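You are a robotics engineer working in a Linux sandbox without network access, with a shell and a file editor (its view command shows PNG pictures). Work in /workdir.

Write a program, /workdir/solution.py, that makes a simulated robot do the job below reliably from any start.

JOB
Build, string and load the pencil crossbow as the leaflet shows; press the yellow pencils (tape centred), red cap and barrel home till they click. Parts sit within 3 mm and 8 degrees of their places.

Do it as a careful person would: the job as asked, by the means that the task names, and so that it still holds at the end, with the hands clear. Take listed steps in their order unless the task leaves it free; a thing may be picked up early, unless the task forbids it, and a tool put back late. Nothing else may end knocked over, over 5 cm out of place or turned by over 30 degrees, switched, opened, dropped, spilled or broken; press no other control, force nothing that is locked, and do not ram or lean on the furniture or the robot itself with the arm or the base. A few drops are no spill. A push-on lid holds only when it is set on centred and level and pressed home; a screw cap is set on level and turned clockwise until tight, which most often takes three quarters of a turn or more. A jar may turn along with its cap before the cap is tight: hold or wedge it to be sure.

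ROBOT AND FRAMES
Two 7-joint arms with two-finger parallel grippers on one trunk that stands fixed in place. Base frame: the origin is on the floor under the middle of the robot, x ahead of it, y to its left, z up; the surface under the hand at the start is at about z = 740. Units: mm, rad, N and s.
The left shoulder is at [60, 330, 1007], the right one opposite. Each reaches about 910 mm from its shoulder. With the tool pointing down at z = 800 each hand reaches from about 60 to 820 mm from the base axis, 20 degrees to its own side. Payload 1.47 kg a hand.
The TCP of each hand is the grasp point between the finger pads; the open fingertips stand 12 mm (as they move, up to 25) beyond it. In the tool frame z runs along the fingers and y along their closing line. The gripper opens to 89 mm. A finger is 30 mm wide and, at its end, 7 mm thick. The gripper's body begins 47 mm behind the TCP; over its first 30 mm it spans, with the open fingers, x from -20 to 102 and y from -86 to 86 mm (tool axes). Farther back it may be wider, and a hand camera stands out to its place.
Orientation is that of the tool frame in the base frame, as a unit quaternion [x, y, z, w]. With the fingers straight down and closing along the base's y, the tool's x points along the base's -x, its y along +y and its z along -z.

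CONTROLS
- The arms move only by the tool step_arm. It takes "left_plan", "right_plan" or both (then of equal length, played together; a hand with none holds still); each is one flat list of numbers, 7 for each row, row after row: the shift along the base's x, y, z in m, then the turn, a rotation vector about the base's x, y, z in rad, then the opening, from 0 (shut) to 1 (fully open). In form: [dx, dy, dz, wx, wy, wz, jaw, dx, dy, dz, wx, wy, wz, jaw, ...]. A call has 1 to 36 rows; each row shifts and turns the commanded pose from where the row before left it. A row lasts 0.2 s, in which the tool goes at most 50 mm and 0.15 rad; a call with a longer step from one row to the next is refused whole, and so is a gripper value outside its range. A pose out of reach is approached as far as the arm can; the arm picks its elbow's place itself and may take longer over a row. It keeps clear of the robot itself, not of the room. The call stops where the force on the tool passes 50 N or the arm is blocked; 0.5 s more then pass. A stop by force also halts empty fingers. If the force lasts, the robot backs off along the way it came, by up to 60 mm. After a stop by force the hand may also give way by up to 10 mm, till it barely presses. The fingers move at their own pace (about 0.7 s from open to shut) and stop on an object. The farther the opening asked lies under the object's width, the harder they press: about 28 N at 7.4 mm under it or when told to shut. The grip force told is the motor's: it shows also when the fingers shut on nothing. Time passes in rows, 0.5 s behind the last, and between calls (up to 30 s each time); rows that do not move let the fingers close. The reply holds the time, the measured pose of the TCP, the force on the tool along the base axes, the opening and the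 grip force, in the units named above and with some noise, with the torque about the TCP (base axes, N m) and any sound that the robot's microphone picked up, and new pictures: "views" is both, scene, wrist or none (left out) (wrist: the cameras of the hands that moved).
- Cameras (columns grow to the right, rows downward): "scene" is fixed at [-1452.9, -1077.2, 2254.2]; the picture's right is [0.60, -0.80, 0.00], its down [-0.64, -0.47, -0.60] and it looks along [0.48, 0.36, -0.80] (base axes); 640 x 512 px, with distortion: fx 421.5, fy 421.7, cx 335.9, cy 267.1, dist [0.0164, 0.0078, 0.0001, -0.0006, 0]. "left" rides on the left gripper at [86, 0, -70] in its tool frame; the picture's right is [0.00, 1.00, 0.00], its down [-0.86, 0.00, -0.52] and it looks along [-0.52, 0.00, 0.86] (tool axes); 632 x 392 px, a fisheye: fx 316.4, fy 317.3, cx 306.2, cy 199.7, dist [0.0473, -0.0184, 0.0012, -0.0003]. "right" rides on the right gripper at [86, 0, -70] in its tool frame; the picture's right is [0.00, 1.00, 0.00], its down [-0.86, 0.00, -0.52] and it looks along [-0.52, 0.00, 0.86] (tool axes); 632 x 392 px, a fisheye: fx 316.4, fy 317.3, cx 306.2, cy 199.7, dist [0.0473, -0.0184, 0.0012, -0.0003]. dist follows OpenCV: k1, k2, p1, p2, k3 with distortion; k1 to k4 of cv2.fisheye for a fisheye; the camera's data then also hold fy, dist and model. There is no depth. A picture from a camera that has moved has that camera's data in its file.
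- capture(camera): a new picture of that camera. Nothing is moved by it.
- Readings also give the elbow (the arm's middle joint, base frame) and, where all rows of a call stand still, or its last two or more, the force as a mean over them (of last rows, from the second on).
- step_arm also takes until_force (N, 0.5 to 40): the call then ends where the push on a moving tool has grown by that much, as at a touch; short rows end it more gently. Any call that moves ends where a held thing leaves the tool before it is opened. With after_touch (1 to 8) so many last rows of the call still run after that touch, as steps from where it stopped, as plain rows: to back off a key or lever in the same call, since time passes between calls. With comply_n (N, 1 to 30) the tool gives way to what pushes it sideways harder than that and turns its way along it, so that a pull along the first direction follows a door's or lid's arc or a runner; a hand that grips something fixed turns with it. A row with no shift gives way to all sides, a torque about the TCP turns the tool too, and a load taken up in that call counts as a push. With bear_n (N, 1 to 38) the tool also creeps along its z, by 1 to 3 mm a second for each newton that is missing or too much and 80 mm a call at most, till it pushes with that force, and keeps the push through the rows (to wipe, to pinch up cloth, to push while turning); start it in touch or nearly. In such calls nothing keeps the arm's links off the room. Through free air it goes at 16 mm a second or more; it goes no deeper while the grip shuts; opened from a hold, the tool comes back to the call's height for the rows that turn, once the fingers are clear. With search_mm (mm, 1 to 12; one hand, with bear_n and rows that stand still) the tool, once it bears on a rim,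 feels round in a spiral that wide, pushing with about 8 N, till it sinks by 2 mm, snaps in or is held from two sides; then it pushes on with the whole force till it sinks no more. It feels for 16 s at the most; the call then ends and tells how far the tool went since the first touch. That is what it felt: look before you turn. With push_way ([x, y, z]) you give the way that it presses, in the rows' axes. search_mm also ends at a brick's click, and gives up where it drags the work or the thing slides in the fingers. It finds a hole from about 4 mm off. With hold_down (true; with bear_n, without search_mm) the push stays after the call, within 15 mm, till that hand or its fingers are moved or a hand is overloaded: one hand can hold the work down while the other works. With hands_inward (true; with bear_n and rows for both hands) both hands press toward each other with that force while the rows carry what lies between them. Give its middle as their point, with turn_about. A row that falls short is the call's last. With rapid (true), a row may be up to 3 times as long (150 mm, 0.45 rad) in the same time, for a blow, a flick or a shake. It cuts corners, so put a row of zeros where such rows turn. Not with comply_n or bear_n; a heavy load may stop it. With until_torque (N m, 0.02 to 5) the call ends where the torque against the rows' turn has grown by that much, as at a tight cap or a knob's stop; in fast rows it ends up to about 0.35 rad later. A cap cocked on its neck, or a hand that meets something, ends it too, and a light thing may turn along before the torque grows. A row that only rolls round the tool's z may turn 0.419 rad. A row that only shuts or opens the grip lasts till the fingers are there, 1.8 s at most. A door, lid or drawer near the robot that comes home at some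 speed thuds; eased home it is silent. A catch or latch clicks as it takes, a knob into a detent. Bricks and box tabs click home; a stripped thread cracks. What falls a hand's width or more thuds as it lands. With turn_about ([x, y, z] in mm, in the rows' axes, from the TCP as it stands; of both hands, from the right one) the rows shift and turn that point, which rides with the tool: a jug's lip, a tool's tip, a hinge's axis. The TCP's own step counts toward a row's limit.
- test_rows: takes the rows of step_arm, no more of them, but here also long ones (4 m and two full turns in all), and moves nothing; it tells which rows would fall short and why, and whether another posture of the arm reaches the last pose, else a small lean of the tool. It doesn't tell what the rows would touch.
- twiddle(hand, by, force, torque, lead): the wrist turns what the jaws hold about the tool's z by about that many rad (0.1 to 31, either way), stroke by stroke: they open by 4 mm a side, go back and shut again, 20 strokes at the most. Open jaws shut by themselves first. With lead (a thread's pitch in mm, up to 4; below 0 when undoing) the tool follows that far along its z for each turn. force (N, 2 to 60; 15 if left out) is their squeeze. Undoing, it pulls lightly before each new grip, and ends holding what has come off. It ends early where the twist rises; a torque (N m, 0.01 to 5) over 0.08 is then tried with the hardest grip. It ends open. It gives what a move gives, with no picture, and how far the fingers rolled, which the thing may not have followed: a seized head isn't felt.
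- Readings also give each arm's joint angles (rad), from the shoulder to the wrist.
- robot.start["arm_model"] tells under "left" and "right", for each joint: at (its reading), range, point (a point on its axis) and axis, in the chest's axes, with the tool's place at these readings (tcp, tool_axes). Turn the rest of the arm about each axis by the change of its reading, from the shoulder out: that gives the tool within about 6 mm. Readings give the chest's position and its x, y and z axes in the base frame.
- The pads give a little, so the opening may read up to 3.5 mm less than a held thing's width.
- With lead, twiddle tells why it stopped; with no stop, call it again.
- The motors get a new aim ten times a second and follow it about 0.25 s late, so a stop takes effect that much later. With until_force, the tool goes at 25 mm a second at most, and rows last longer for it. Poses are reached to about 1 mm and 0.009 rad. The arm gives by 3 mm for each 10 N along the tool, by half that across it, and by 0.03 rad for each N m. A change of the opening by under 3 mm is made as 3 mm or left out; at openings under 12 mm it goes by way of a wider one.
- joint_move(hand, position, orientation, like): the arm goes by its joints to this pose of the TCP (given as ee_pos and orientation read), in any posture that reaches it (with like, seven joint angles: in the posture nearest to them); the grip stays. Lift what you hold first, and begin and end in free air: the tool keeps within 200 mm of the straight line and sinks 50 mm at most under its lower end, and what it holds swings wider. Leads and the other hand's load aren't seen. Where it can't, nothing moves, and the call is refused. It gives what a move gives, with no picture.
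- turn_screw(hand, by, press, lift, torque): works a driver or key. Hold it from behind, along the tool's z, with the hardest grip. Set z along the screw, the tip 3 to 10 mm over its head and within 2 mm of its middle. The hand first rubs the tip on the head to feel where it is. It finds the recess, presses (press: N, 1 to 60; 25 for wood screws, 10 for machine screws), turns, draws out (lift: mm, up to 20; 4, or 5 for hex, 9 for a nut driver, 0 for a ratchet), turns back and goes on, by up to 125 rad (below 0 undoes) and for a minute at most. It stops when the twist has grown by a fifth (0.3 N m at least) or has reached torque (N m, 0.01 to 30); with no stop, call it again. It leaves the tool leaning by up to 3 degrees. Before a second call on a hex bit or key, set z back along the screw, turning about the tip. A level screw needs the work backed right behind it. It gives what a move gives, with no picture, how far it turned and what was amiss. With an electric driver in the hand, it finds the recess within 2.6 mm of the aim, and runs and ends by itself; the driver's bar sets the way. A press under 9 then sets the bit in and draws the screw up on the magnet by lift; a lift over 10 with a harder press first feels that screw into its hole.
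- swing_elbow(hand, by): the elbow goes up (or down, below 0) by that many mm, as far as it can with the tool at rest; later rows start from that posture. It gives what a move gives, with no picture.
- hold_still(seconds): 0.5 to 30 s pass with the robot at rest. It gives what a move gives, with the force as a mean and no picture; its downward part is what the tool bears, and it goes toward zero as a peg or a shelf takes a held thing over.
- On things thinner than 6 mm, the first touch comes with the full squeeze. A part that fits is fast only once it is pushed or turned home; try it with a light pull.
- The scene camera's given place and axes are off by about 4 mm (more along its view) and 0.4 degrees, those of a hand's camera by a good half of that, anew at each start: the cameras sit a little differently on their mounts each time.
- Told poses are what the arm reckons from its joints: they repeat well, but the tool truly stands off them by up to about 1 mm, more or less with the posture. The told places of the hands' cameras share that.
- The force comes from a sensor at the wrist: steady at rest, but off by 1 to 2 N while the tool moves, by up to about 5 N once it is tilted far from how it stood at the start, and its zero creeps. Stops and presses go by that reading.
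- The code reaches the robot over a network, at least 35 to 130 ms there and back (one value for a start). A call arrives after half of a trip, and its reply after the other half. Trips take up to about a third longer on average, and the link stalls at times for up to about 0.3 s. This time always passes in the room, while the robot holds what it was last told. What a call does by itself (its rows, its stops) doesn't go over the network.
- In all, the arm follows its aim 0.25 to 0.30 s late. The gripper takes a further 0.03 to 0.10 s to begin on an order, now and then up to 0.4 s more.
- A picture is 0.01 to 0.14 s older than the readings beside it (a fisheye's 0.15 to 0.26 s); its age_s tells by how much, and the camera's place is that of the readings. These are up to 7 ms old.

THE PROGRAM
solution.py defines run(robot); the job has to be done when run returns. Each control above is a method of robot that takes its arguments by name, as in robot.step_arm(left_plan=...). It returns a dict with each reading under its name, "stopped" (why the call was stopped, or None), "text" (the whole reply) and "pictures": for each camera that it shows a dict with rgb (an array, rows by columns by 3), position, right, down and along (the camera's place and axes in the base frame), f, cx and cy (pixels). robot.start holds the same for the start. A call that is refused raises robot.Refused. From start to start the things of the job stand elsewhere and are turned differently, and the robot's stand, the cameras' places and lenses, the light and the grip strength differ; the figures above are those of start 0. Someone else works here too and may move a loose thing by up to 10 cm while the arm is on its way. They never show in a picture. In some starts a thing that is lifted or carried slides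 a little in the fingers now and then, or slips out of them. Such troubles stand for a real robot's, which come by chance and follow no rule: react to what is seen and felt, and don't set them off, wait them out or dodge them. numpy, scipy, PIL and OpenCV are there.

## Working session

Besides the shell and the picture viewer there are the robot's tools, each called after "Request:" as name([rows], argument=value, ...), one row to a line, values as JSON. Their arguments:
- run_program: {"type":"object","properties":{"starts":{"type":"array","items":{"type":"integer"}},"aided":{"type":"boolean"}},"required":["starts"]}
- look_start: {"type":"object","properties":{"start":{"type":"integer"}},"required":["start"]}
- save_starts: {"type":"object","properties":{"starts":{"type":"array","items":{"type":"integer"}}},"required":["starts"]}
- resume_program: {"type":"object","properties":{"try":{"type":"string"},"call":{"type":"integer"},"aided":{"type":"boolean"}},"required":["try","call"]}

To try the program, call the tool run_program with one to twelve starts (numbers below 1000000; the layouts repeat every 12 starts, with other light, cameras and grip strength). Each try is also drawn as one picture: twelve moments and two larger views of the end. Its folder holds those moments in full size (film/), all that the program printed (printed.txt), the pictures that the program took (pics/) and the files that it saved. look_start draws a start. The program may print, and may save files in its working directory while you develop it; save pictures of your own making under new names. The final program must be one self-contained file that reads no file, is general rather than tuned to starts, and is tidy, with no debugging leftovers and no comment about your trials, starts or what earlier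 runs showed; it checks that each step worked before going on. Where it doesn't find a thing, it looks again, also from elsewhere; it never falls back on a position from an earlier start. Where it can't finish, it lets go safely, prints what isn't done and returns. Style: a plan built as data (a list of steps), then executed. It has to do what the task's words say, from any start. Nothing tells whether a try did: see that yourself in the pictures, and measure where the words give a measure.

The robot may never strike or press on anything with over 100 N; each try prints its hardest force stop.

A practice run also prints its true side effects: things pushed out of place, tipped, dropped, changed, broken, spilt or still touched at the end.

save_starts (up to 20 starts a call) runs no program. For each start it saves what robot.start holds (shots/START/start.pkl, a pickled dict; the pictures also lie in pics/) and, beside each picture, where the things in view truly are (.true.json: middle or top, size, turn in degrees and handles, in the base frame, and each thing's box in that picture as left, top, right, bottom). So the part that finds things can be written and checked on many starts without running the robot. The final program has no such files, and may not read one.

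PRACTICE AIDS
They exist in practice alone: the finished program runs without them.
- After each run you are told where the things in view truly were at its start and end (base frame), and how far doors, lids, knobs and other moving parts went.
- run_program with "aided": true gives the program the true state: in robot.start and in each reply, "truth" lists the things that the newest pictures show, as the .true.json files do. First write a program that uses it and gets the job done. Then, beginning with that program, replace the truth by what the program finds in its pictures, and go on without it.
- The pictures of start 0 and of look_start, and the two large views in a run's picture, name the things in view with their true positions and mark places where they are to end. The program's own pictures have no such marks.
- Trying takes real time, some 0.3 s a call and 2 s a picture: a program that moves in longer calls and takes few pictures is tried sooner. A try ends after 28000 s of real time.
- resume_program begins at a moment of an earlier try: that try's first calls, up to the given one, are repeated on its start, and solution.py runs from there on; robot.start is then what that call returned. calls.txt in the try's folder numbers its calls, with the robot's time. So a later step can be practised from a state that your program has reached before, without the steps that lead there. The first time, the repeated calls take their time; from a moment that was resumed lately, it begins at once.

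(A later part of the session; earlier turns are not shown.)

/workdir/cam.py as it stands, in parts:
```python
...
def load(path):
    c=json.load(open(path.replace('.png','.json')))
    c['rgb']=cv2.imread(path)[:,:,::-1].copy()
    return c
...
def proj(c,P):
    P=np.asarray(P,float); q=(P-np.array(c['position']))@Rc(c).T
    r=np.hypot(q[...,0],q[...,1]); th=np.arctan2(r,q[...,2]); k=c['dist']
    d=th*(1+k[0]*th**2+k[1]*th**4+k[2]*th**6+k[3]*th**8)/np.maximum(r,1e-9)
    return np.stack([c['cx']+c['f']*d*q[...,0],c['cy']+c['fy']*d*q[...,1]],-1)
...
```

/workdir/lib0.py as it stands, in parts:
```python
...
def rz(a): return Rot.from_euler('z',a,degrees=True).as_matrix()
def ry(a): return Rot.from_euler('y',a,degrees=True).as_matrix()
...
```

```bash
cd /workdir; ls runs/005_start0 | tr '\n' ' '; grep -n -E "err \[[^]]*([3-9]\.|[0-9][0-9]\.)" runs/005_start0/printed.txt; cat > show.py <<'EOF'
import numpy as np, cv2, glob, sys
from cam import *
def ld(f): return np.load(f,allow_pickle=True).item()
def pin(c,P,half,size=500,up=None,gain=1.2):
    """virtual pinhole view at P; half = half width in mm at P"""
    P=np.array(P,float); o=np.array(c['position']); z=P-o; D=np.linalg.norm(z); z/=D
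    x=-np.array(c['right']); x=x-z*(x@z); x/=np.linalg.norm(x); y=np.cross(z,x)
    g=(np.arange(size)-(size-1)/2)/(size/2)*half
    u,v=np.meshgrid(g,g); Q=P+u[...,None]*x+v[...,None]*y
    m=proj(c,Q).astype(np.float32)
    im=cv2.remap(np.ascontiguousarray(c['rgb'][:,:,::-1]),m[...,0],m[...,1],cv2.INTER_CUBIC)
    im=np.clip(255*(im/255.)**0.8*gain,0,255).astype(np.uint8)
    def to(X):
        X=np.asarray(X,float); d=X-o; d=d*(D/(d@z))[...,None]
        return np.stack([d@x,d@y],-1)/half*(size/2)+(size-1)/2
    def back(p):
        p=(np.asarray(p,float)-(size-1)/2)/(size/2)*half
        return proj(c,P+p[0]*x+p[1]*y)
    return im,to,back
def sheet(ims,cols,name):
    while len(ims)%cols: ims=ims+[np.zeros_like(ims[0])]
    cv2.imwrite(name,np.vstack([np.hstack(ims[i:i+cols]) for i in range(0,len(ims),cols)]))
EOF
python3 -c "
from show import *
from lib0 import *
fs=sorted(glob.glob('runs/005_start0/v_jig*'))
P=np.array([391,184,0.])+rz(-94)@np.array([55,0,790.])
ims=[]
for i in [0,1,3,4,6,7,9,11,16]:
    im=pin(ld(fs[i]),P,52,500)[0]; cv2.putText(im,str(i),(5,20),0,0.7,(0,0,255),2); ims.append(im)
sheet(ims,3,'v/a.png')"
```

```text
calls.txt film film.png pics printed.txt solution.py v_band_44.npy v_band_45.npy v_band_46.npy v_band_47.npy v_band_48.npy v_cap_39.npy v_cap_40.npy v_cap_41.npy v_cap_42.npy v_cap_43.npy v_jig_01.npy v_jig_02.npy v_jig_03.npy v_jig_04.npy v_jig_05.npy v_jig_06.npy v_jig_07.npy v_jig_08.npy v_jig_09.npy v_jig_10.npy v_jig_11.npy v_jig_12.npy v_jig_13.npy v_jig_14.npy v_jig_15.npy v_jig_16.npy v_jig_17.npy v_jig_18.npy v_jig_19.npy v_jig_20.npy v_peg_49.npy v_peg_50.npy v_peg_51.npy v_peg_52.npy v_peg_53.npy v_rack_25.npy v_rack_26.npy v_rack_27.npy v_rack_28.npy v_rack_29.npy v_rack_30.npy v_rack_31.npy v_rack_32.npy v_rack_33.npy v_rest_21.npy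 v_rest_22.npy v_rest_23.npy v_rest_24.npy v_saddle_34.npy v_saddle_35.npy v_saddle_36.npy v_saddle_37.npy v_saddle_38.npy v_tip_54.npy v_tip_55.npy v_tip_56.npy v_tip_57.npy v_tip_58.npy 72:go right [304.7   8.  807.5] err [17.2 -0.2  5.6] [ 18.7    0.12 -75.42] None [-0.5, 0.6, -0.2] t 157.7
73:go right [321.9   7.8 900. ] err [  1.8  -0.1 -80.7] [ 0.38 -0.48 -0.58] None [-0.4, 0.4, -0.4] t 158.6
```

View /workdir/v/a.png

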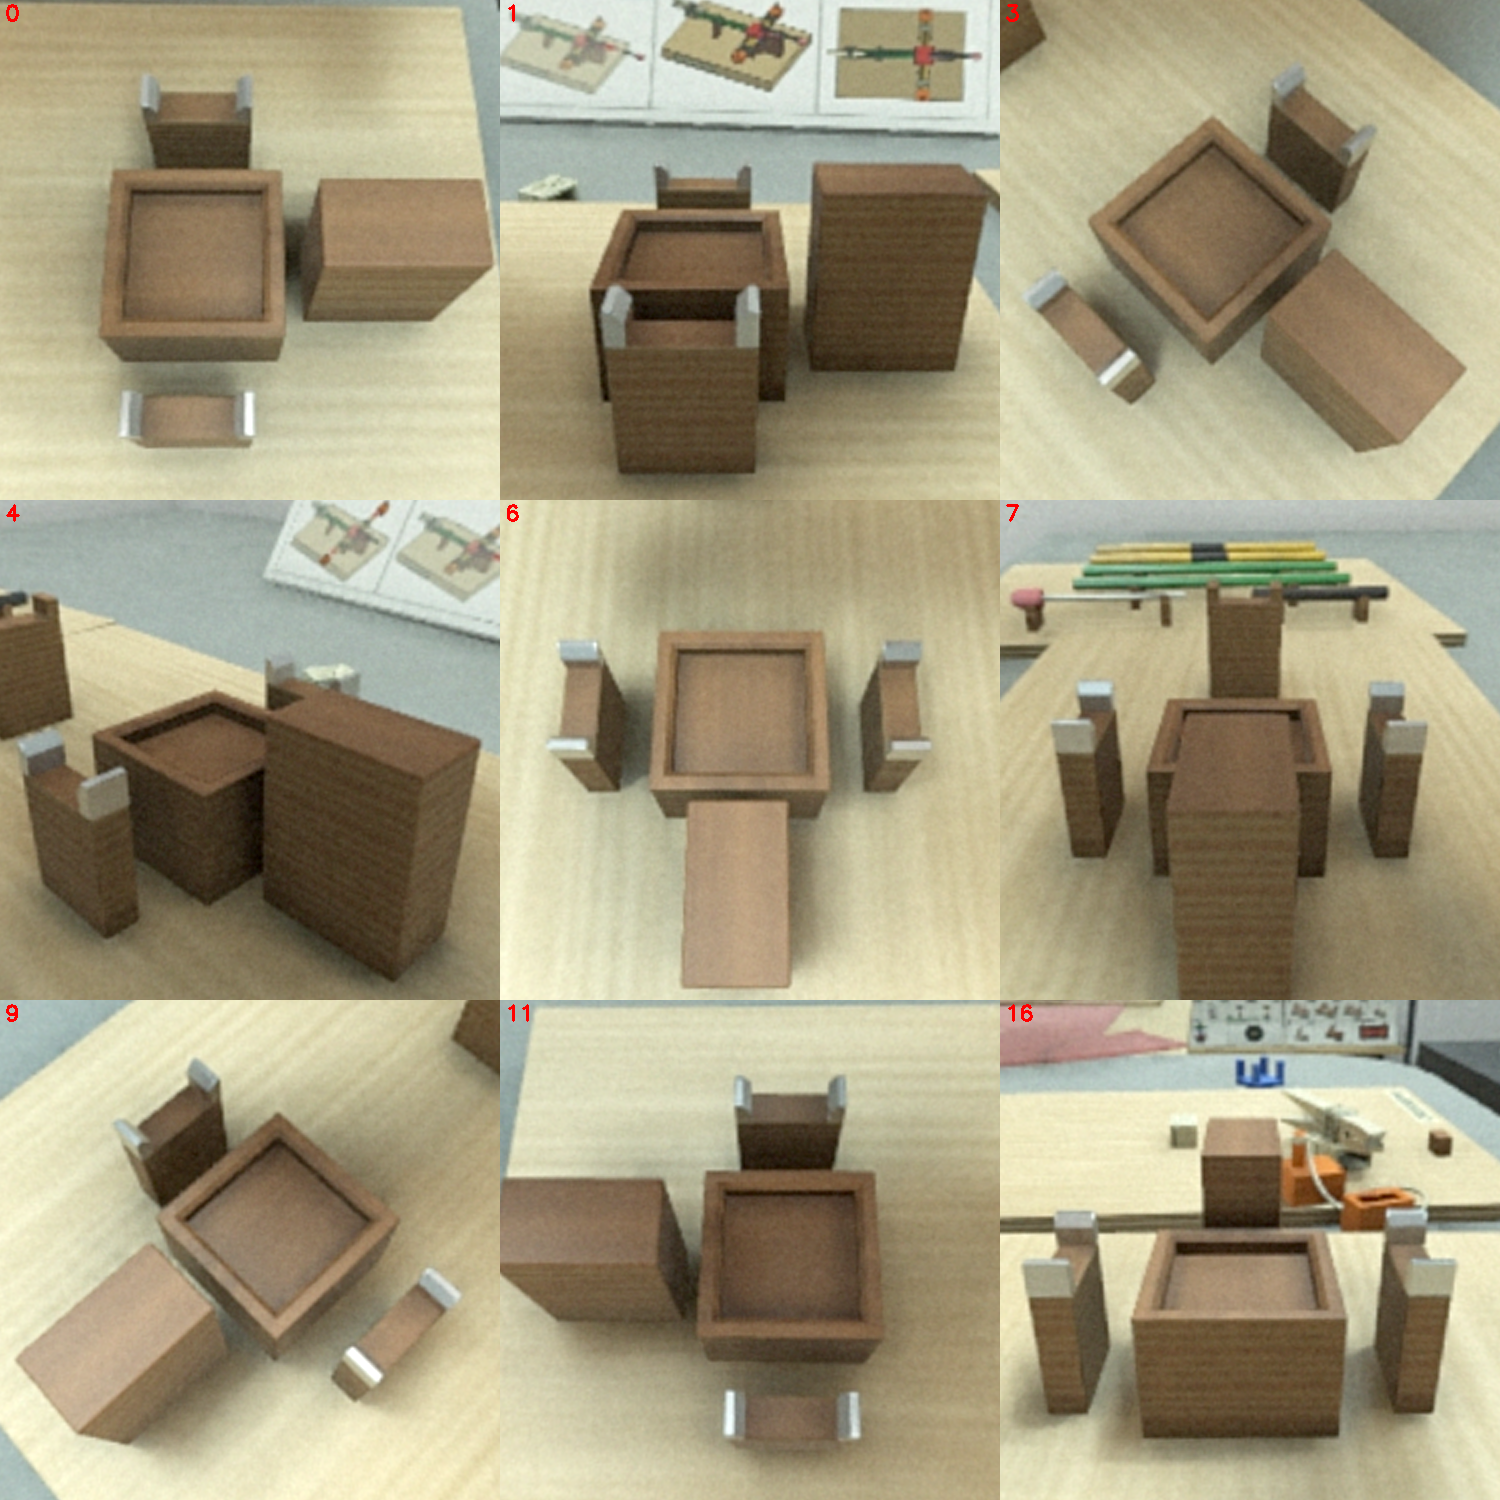

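```bash
cd /workdir; python3 -c "
from show import *
from lib0 import *
ims=[]
for tag,P,half in (('saddle',[350,-267,750],30),('cap',[551,-160,754],45),('band',[405,-88,755],22),('peg',[334,-55,763],45),('tip',[342,8,757],45)):
    fs=sorted(glob.glob(f'runs/005_start0/v_{tag}*'))
    for i in ([1,2,3] if tag!='tip' else [0,1,3]):
        im=pin(ld(fs[i]),P,half,420)[0]; cv2.putText(im,fs[i][-6:-4],(5,20),0,0.7,(0,0,255),2); ims.append(im)
sheet(ims[:9],3,'v/a.png')
fs=sorted(glob.glob(f'runs/005_start0/v_rack*'))
for i,P in ((2,[446,378,765]),(5,[320,375,766]),(8,[383,497,765])):
    ims.append(pin(ld(fs[i]),P,58,420)[0])
sheet(ims[9:],3,'v/b.png')
"
```

```text
(no output)
```

View /workdir/v/a.png

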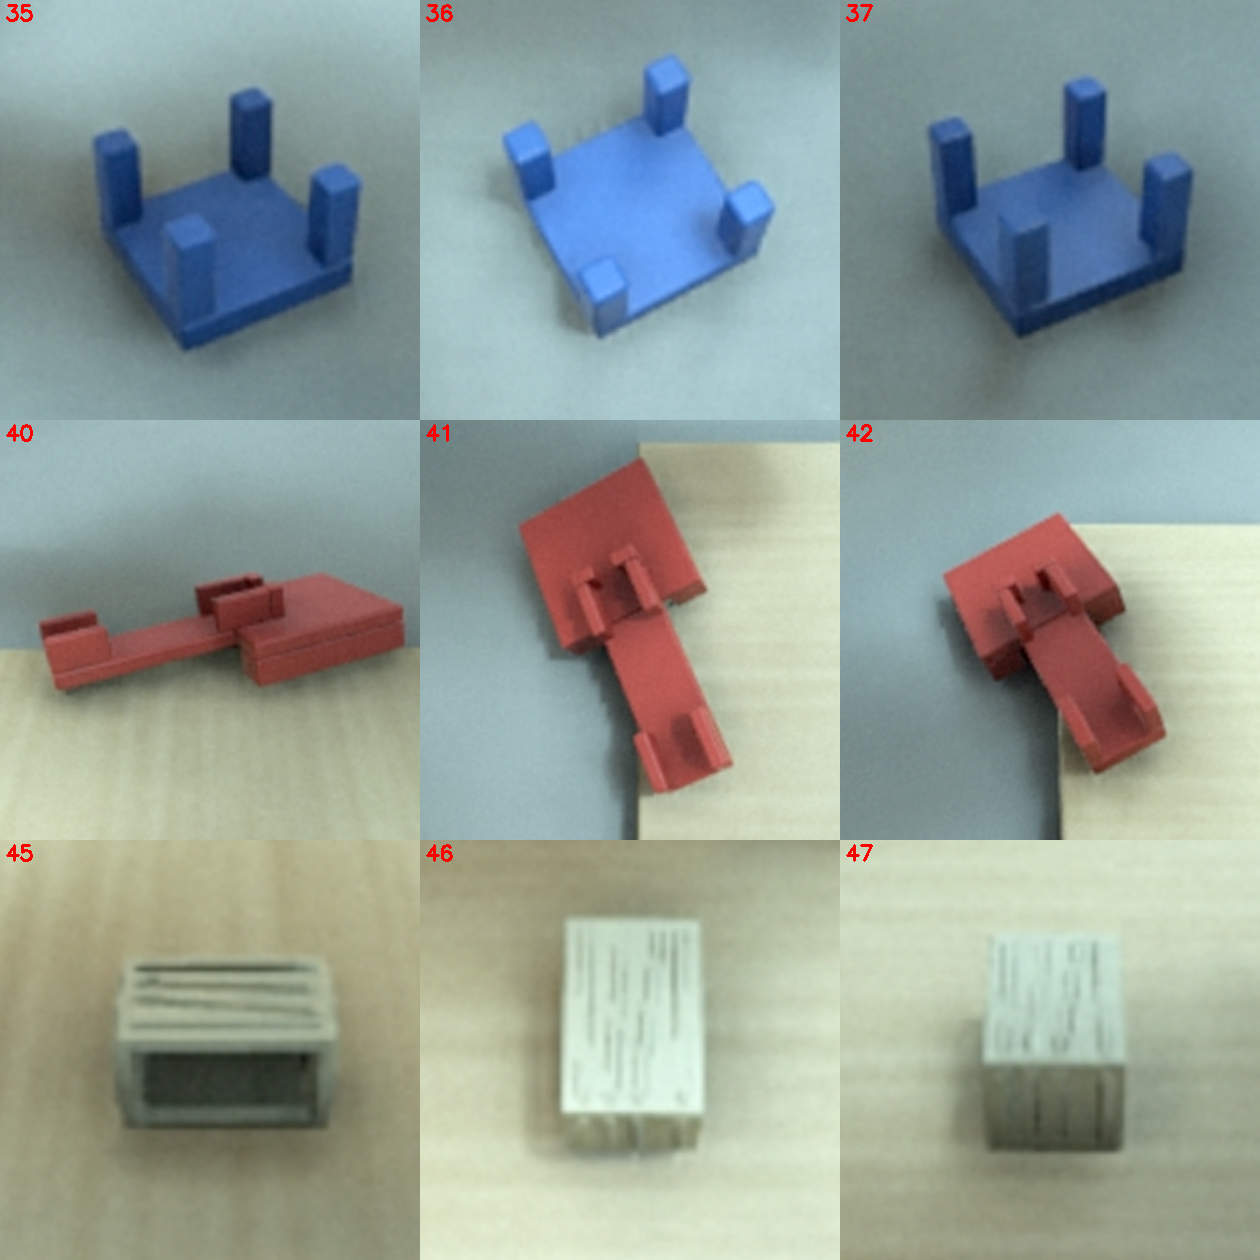

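View /workdir/v/b.png

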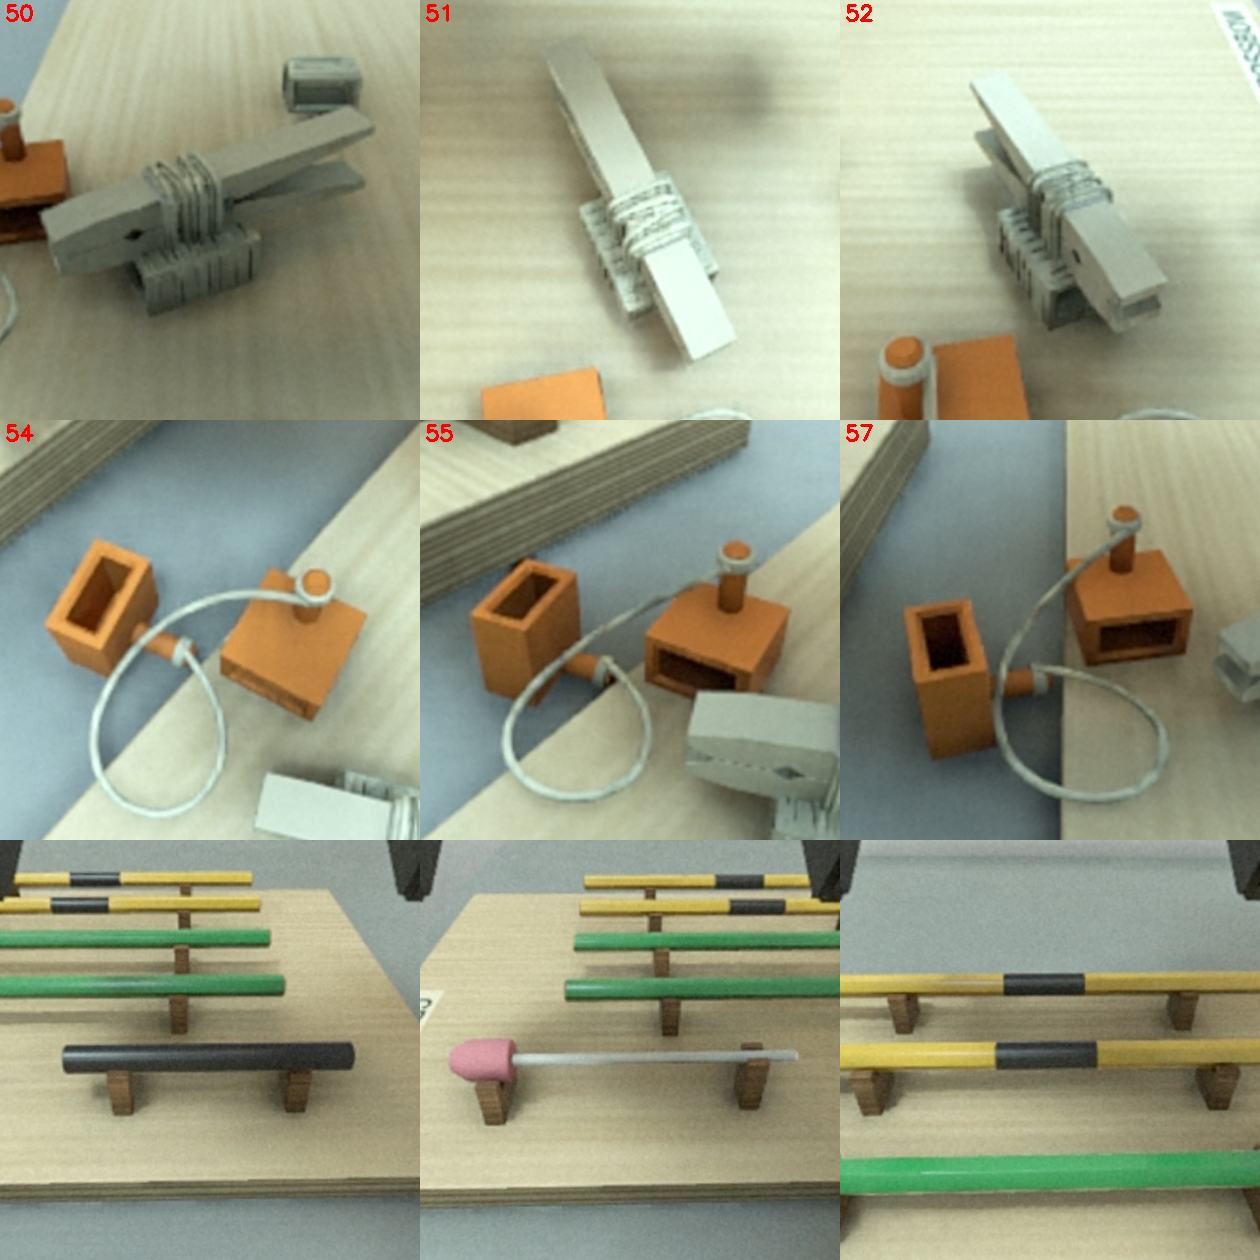

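Request:
save_starts(starts=[12,13,14,15,16,17,18,19,20,21,22,23,24,26,38,50])

```text
shots/12: start.pkl, pics/000_scene.true.json, pics/000_right.true.json, pics/000_left.true.json
shots/13: start.pkl, pics/000_scene.true.json, pics/000_right.true.json, pics/000_left.true.json
shots/14: start.pkl, pics/000_scene.true.json, pics/000_right.true.json, pics/000_left.true.json
shots/15: start.pkl, pics/000_scene.true.json, pics/000_right.true.json, pics/000_left.true.json
shots/16: start.pkl, pics/000_scene.true.json, pics/000_right.true.json, pics/000_left.true.json
shots/17: start.pkl, pics/000_scene.true.json, pics/000_right.true.json, pics/000_left.true.json
shots/18: start.pkl, pics/000_scene.true.json, pics/000_right.true.json, pics/000_left.true.json
shots/19: start.pkl, pics/000_scene.true.json, pics/000_right.true.json, pics/000_left.true.json
shots/20: start.pkl, pics/000_scene.true.json, pics/000_right.true.json, pics/000_left.true.json
shots/21: start.pkl, pics/000_scene.true.json, pics/000_right.true.json, pics/000_left.true.json
shots/22: start.pkl, pics/000_scene.true.json, pics/000_right.true.json, pics/000_left.true.json
shots/23: start.pkl, pics/000_scene.true.json, pics/000_right.true.json, pics/000_left.true.json
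shots/24: start.pkl, pics/000_scene.true.json, pics/000_right.true.json, pics/000_left.true.json
shots/26: start.pkl, pics/000_scene.true.json, pics/000_right.true.json, pics/000_left.true.json
shots/38: start.pkl, pics/000_scene.true.json, pics/000_right.true.json, pics/000_left.true.json
shots/50: start.pkl, pics/000_scene.true.json, pics/000_right.true.json, pics/000_left.true.json
```

```bash
cd /workdir; python3 -c "
import json,glob,pickle
def get(s):
    th={}
    for c in ['left','right','scene']:
        for t in json.load(open(f'shots/{s}/pics/000_{c}.true.json'))['things']:
            th[(t['name'],tuple(t['centre']))]=(t.get('yaw'),t.get('tilt'))
    return th
for s in [12,13,14,15,16,17,18,19,20,21,22,23,24,26,38,50]:
    a=get(s);b=get(s%12)
    print(s,[(k,a[k]) for k in a if k not in b or a[k]!=b[k]],'||',[(k,b[k]) for k in b if k not in a or a[k]!=b[k]])
for s in [0,12,24,2,14,26]:
    d=pickle.load(open(f'shots/{s}/start.pkl','rb'))
    print(s,d['left_ee_pos'],[(c,p['f'],p['fy'],p['cx'],p['cy'],list(p['dist']),p['position'].tolist()) for c,p in d['pictures'].items() if c!='scene'])
import cv2,numpy as np
ims=[cv2.imread(f'shots/{s}/pics/000_right.png')[::-1,::-1] for s in [2,14,26,38,50,7,8,9,10,11,6,19]]
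cv2.imwrite('v/a.png',cv2.resize(np.vstack([np.hstack(ims[i:i+3]) for i in range(0,12,3)]),None,fx=.85,fy=.85,interpolation=cv2.INTER_AREA))
"
```

```text
12 [] || []
13 [] || []
14 [] || []
15 [] || []
16 [] || []
17 [] || []
18 [] || []
19 [(('stock pencil', (450.0, 474.0, 765.0)), (-6.0, 0)), (('cross saddle', (506.0, -166.0, 759.0)), (-63.0, 0)), (('banded clothes peg', (364.0, -261.0, 754.0)), (-32.0, 0)), (('string tip', (547.0, 50.0, 748.0)), (-37.0, 135)), (('eraser-tipped dart', (375.0, 402.0, 766.0)), (174.0, 0)), (('cross cap', (607.0, 247.0, 748.0)), (-153.0, 0)), (('bowstring', (564.0, 94.0, 751.0)), (None, None))] || [(('stock pencil', (449.0, 474.0, 765.0)), (-6.0, 0)), (('cross saddle', (506.0, -165.0, 759.0)), (-63.0, 0)), (('banded clothes peg', (364.0, -260.0, 754.0)), (-32.0, 0)), (('string tip', (547.0, 51.0, 748.0)), (-37.0, 135)), (('eraser-tipped dart', (374.0, 402.0, 766.0)), (174.0, 0)), (('cross cap', (607.0, 248.0, 748.0)), (-153.0, 0)), (('pencil board', (440.0, 475.0, 753.0)), (-96.0, 0))]
20 [] || []
21 [(('bowstring', (609.0, -248.0, 759.0)), (None, None))] || [(('pencil board', (459.0, 425.0, 753.0)), (-82.0, 0))]
22 [] || []
23 [(('clip board', (395.0, -208.0, 750.0)), (-90.0, 0))] || [(('pencil board', (397.0, 353.0, 753.0)), (-76.0, 0))]
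24 [(('cross saddle', (350.0, -268.0, 750.0)), (-61.0, 0)), (('wound band', (530.0, 201.0, 746.0)), (-32.0, 0)), (('string tip', (333.0, 23.0, 751.0)), (16.0, 90)), (('short barrel', (447.0, 378.0, 765.0)), (2.0, 14))] || [(('cross saddle', (350.0, -267.0, 750.0)), (-61.0, 0)), (('wound band', (530.0, 202.0, 746.0)), (-32.0, 0)), (('string tip', (333.0, 24.0, 751.0)), (16.0, 90)), (('short barrel', (446.0, 378.0, 765.0)), (2.0, 14))]
26 [(('bowstring', (636.0, -330.0, 741.0)), (None, None))] || [(('pencil board', (474.0, 308.0, 753.0)), (-83.0, 0))]
38 [(('crossbow leaflet', (783.0, 38.0, 873.0)), (-96.0, 0))] || [(('pencil board', (474.0, 308.0, 753.0)), (-83.0, 0))]
50 [] || []
0 [443.0, 297.7, 1041.1] [('right', 316.4, 317.3, 306.2, 199.7, [np.float64(0.0473), np.float64(-0.0184), np.float64(0.0012), np.float64(-0.0003)], [351.9, -151.2, 1063.9]), ('left', 316.4, 317.3, 306.2, 199.7, [np.float64(0.0473), np.float64(-0.0184), np.float64(0.0012), np.float64(-0.0003)], [356.9, 297.8, 1110.4])]
12 [356.8, 162.0, 1096.1] [('right', 316.4, 317.3, 306.2, 199.7, [np.float64(0.0473), np.float64(-0.0184), np.float64(0.0012), np.float64(-0.0003)], [346.9, -163.0, 1064.4]), ('left', 316.4, 317.3, 306.2, 199.7, [np.float64(0.0473), np.float64(-0.0184), np.float64(0.0012), np.float64(-0.0003)], [271.1, 162.2, 1165.0])]
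24 [397.1, 238.2, 1093.6] [('right', 316.4, 317.3, 306.2, 199.7, [np.float64(0.0473), np.float64(-0.0184), np.float64(0.0012), np.float64(-0.0003)], [295.7, -87.3, 1138.7]), ('left', 316.4, 317.3, 306.2, 199.7, [np.float64(0.0473), np.float64(-0.0184), np.float64(0.0012), np.float64(-0.0003)], [311.4, 238.0, 1162.8])]
2 [445.9, 123.9, 1058.7] [('right', 316.4, 317.3, 306.2, 199.7, [np.float64(0.0473), np.float64(-0.0184), np.float64(0.0012), np.float64(-0.0003)], [332.6, -270.8, 1128.0]), ('left', 316.4, 317.3, 306.2, 199.7, [np.float64(0.0473), np.float64(-0.0184), np.float64(0.0012), np.float64(-0.0003)], [360.2, 123.8, 1128.1])]
14 [455.8, 79.7, 1042.7] [('right', 316.4, 317.3, 306.2, 199.7, [np.float64(0.0473), np.float64(-0.0184), np.float64(0.0012), np.float64(-0.0003)], [305.2, -249.0, 1160.9]), ('left', 316.4, 317.3, 306.2, 199.7, [np.float64(0.0473), np.float64(-0.0184), np.float64(0.0012), np.float64(-0.0003)], [370.1, 79.5, 1112.0])]
26 [453.8, 91.8, 995.1] [('right', 316.4, 317.3, 306.2, 199.7, [np.float64(0.0473), np.float64(-0.0184), np.float64(0.0012), np.float64(-0.0003)], [356.2, -302.3, 1059.6]), ('left', 316.4, 317.3, 306.2, 199.7, [np.float64(0.0473), np.float64(-0.0184), np.float64(0.0012), np.float64(-0.0003)], [368.1, 91.9, 1064.6])]
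```

View /workdir/v/a.png

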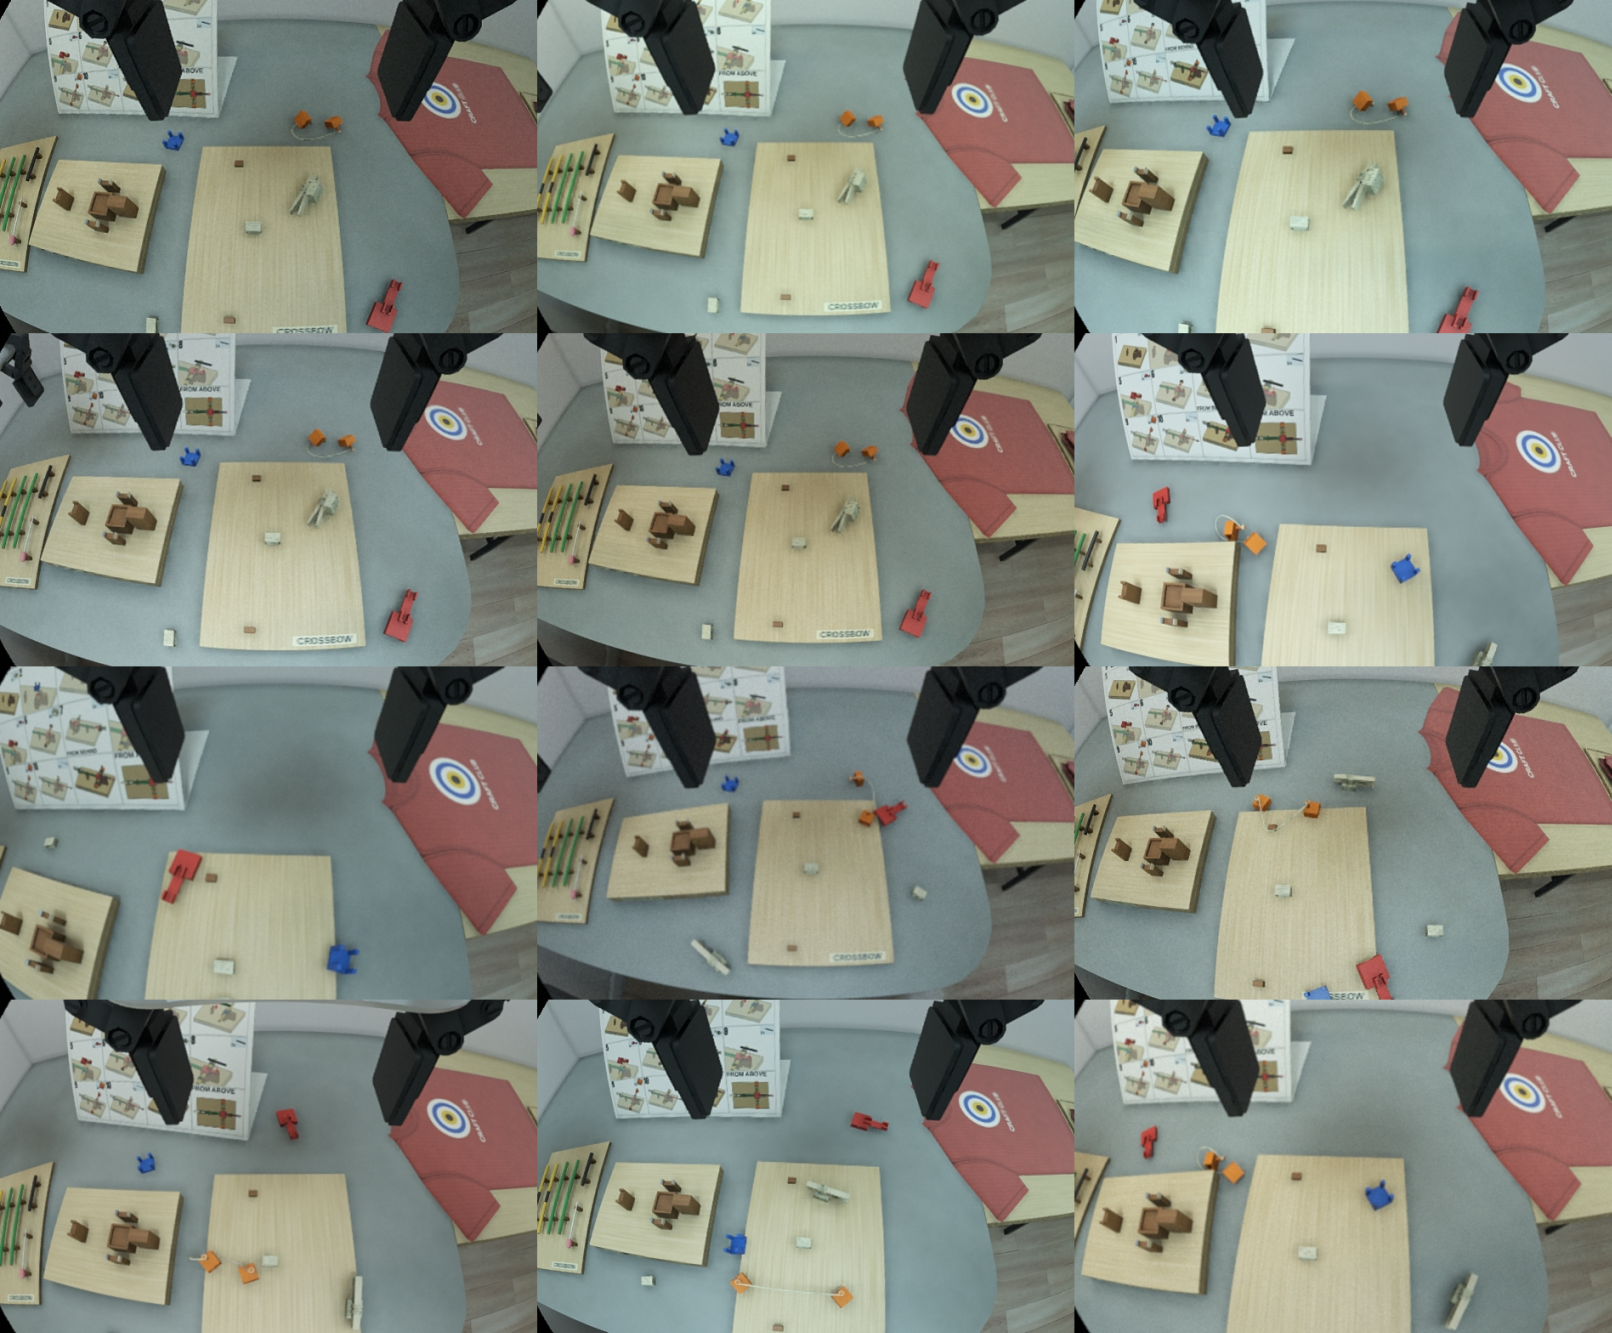

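```bash
cd /workdir; python3 -c "
from show import *
from lib0 import *
import pickle
np.set_printoptions(suppress=True,precision=2,linewidth=150)
for h in ['left','right']:
  A=[]
  for f in sorted(glob.glob('runs/005_start0/v_*')):
    c=ld(f)
    if c['hand']!=h: continue
    p,R=c['pose']; A.append(np.r_[R.T@(c['position']-p),np.degrees(Rot.from_matrix(R.T@Rc(c).T@(ry(-31.14)@rz(90)).T).as_rotvec())])
  A=np.array(A); print(h,A.mean(0),A.std(0))
for s in range(0,24,2):
    d=pickle.load(open(f'shots/{s}/start.pkl','rb'))
    o=[]
    for h in ['left','right']:
        c=d['pictures'][h]; R=Rot.from_quat(d[h+'_orientation']).as_matrix(); p=np.array(d[h+'_ee_pos'])
        o+=[np.r_[R.T@(c['position']-p),np.degrees(Rot.from_matrix(R.T@Rc(c).T@(ry(-31.14)@rz(90)).T).as_rotvec())]]
    print(s,*o)
"

```

```text
left [ 85.87   0.04 -69.36   0.01   0.01   0.03] [0.52 0.31 0.3  0.05 0.06 0.07]
right [ 85.67  -0.32 -69.87   0.02  -0.03  -0.01] [0.54 0.61 0.28 0.06 0.07 0.05]
0 [ 86.1    0.1  -69.3    0.03  -0.05   0.04] [ 85.8   -0.83 -69.7    0.05  -0.     0.06]
2 [ 85.84   0.07 -69.23  -0.01  -0.02  -0.01] [ 85.94   0.77 -70.13  -0.01   0.     0.09]
4 [ 85.5    0.27 -69.6   -0.04   0.02   0.03] [ 86.36   0.7  -69.77  -0.04   0.02   0.06]
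6 [ 85.5    0.4  -69.6    0.06   0.    -0.07] [ 86.2    0.7  -70.     0.07  -0.04  -0.09]
8 [ 85.36  -0.07 -69.37  -0.01  -0.02  -0.06] [ 85.7    1.17 -70.1    0.01  -0.07   0.02]
10 [ 85.7   -0.3  -69.6    0.04  -0.03  -0.12] [ 85.06   0.5  -70.17   0.06  -0.05  -0.04]
12 [ 85.42   0.2  -69.24  -0.04   0.09  -0.11] [ 86.5   -0.2  -69.8   -0.04   0.    -0.1 ]
14 [ 85.7   -0.2  -69.3   -0.03  -0.03  -0.02] [ 85.1   -0.23 -69.8   -0.    -0.07   0.03]
16 [ 86.1   -0.27 -69.6   -0.02   0.     0.02] [ 85.3   -0.9  -69.9   -0.01   0.03  -0.04]
18 [ 85.4    0.1  -69.4    0.02   0.05   0.09] [ 86.4   -0.24 -70.1   -0.04   0.13   0.14]
20 [ 85.6    0.17 -69.6   -0.01  -0.03   0.02] [ 85.96  -0.1  -70.07   0.01   0.04  -0.  ]
22 [ 85.6    0.   -69.5   -0.11  -0.02  -0.05] [ 84.96  -0.53 -70.37  -0.1    0.01  -0.02]
```

```bash
cd /workdir; python3 -c "
from show import *
from lib0 import *
import pickle
np.set_printoptions(suppress=True,precision=2,linewidth=150)
for h in ['left','right']:
  A=[];b=[];D=[]
  for f in sorted(glob.glob('runs/005_start0/v_*'),key=lambda f:f[-6:]):
    c=ld(f)
    if c['hand']!=h: continue
    p,R=c['pose']; R=Rc(c).T@(ry(-31.14)@rz(90)).T
    A.append(np.c_[R,np.eye(3)]); b.append(c['position']-p); D.append((f[-10:],p,R))
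  x=np.linalg.lstsq(np.vstack(A),np.hstack(b),rcond=None)[0]; print(h,x, (np.vstack(A)@x-np.hstack(b)).std())
  for a,bb,d in zip(A,b,D): print(d[0],d[1],bb-a[:,:3]@x[:3], bb-a@x)
" | head -40

```

```text
left [ 85.64  -0.08 -70.68  -0.16   0.06  -1.44] 0.21897641694586487
jig_01.npy [426.6 130.1 845.7] [-0.57 -0.07 -1.22] [-0.41 -0.13  0.23]
jig_02.npy [378.  132.1 862.4] [-0.07 -0.07 -1.44] [ 0.08 -0.13  0.  ]
jig_03.npy [409.5 129.9 886.9] [-0.03 -0.   -1.31] [ 0.13 -0.06  0.13]
jig_04.npy [416.3 158.4 846.3] [-0.34 -0.12 -1.54] [-0.18 -0.18 -0.1 ]
jig_05.npy [381.3 126.5 861.9] [-0.06 -0.01 -1.24] [ 0.1  -0.07  0.2 ]
jig_06.npy [403.8 145.6 888.2] [-0.37  0.49 -1.37] [-0.21  0.44  0.07]
jig_07.npy [389.5 172.2 844.9] [-0.16 -0.28 -1.51] [-0.01 -0.34 -0.07]
jig_08.npy [387.5 123.5 862.4] [-0.62 -0.43 -1.59] [-0.47 -0.49 -0.14]
jig_09.npy [387.5 152.7 888. ] [ 0.15  0.62 -1.5 ] [ 0.31  0.56 -0.05]
jig_10.npy [362.3 162.4 845.8] [-0.25  0.17 -1.51] [-0.1   0.11 -0.07]
jig_11.npy [372.4 149.2 887.7] [-0.03 -0.06 -1.35] [ 0.12 -0.12  0.1 ]
jig_12.npy [348.3 135.1 845.6] [ 0.09  0.26 -1.24] [0.25 0.2  0.2 ]
jig_13.npy [365.2 133.1 887.5] [-0.12  0.07 -1.65] [ 0.04  0.01 -0.21]
jig_14.npy [358.2 106.1 846.2] [ 0.02  0.3  -1.43] [0.18 0.24 0.01]
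jig_15.npy [370.3 118.2 887.7] [-0.33  0.09 -1.52] [-0.17  0.04 -0.08]
jig_16.npy [385.1  93.3 845.4] [ 0.16  0.14 -1.36] [0.32 0.08 0.08]
jig_17.npy [388.3 140.9 862.4] [-0.15 -0.16 -1.48] [ 0.01 -0.22 -0.03]
jig_18.npy [386.3 109.9 887.3] [-0.48 -0.34 -1.24] [-0.33 -0.4   0.2 ]
jig_19.npy [376.  133.1 915.3] [-0.07  0.27 -1.56] [ 0.09  0.22 -0.12]
jig_20.npy [387.9 142.5 915.4] [-0.4   0.03 -1.55] [-0.24 -0.03 -0.11]
est_21.npy [397.  264.2 846.2] [-0.21  0.06 -1.41] [-0.05 -0.    0.03]
est_22.npy [433.5 221.8 845.3] [-0.29 -0.1  -1.11] [-0.13 -0.15  0.33]
est_23.npy [387.9 225.2 861.1] [-0.11 -0.05 -1.5 ] [ 0.05 -0.1  -0.06]
est_24.npy [393.9 224.7 859.5] [ 0.1   0.01 -1.16] [ 0.26 -0.05  0.28]
ack_25.npy [484.9 378.5 810.2] [-0.13  0.22 -1.65] [ 0.03  0.16 -0.21]
ack_26.npy [446.3 417.3 812.3] [-0.4   0.3  -1.49] [-0.25  0.25 -0.05]
ack_27.npy [446.2 389.  824.3] [-0.04 -0.44 -1.18] [ 0.12 -0.5   0.27]
ack_28.npy [359.7 374.5 811.3] [-0.01  0.53 -1.36] [0.15 0.47 0.09]
ack_29.npy [320.  414.8 810.8] [-0.27  0.11 -1.6 ] [-0.11  0.05 -0.15]
ack_30.npy [319.4 386.9 825. ] [-0.11  0.31 -1.71] [ 0.05  0.25 -0.27]
ack_31.npy [422.7 496.7 811.7] [-0.24 -0.01 -2.15] [-0.08 -0.07 -0.71]
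ack_32.npy [382.9 536.2 810.3] [-0.11  0.09 -1.55] [ 0.05  0.03 -0.11]
ack_33.npy [382.3 507.4 824.6] [ 0.25  0.01 -1.13] [ 0.41 -0.04  0.32]
right [ 85.71  -0.08 -70.5    0.02  -0.85  -0.56] 0.22278458613747126
dle_34.npy [ 387.6 -266.6  800.9] [ 0.25 -0.62 -0.3 ] [0.23 0.22 0.26]
dle_35.npy [ 355.3 -267.1  815.7] [ 0.07 -0.94 -0.83] [ 0.05 -0.1  -0.27]
dle_36.npy [ 350.7 -303.8  800.2] [-0.1  -1.13 -0.84] [-0.12 -0.29 -0.28]
dle_37.npy [ 349.7 -272.8  815. ] [ 0.28 -0.66 -0.59] [ 0.27  0.19 -0.03]
dle_38.npy [ 312.9 -266.7  800.3] [-0.2  -1.26 -0.67] [-0.22 -0.42 -0.11]
```

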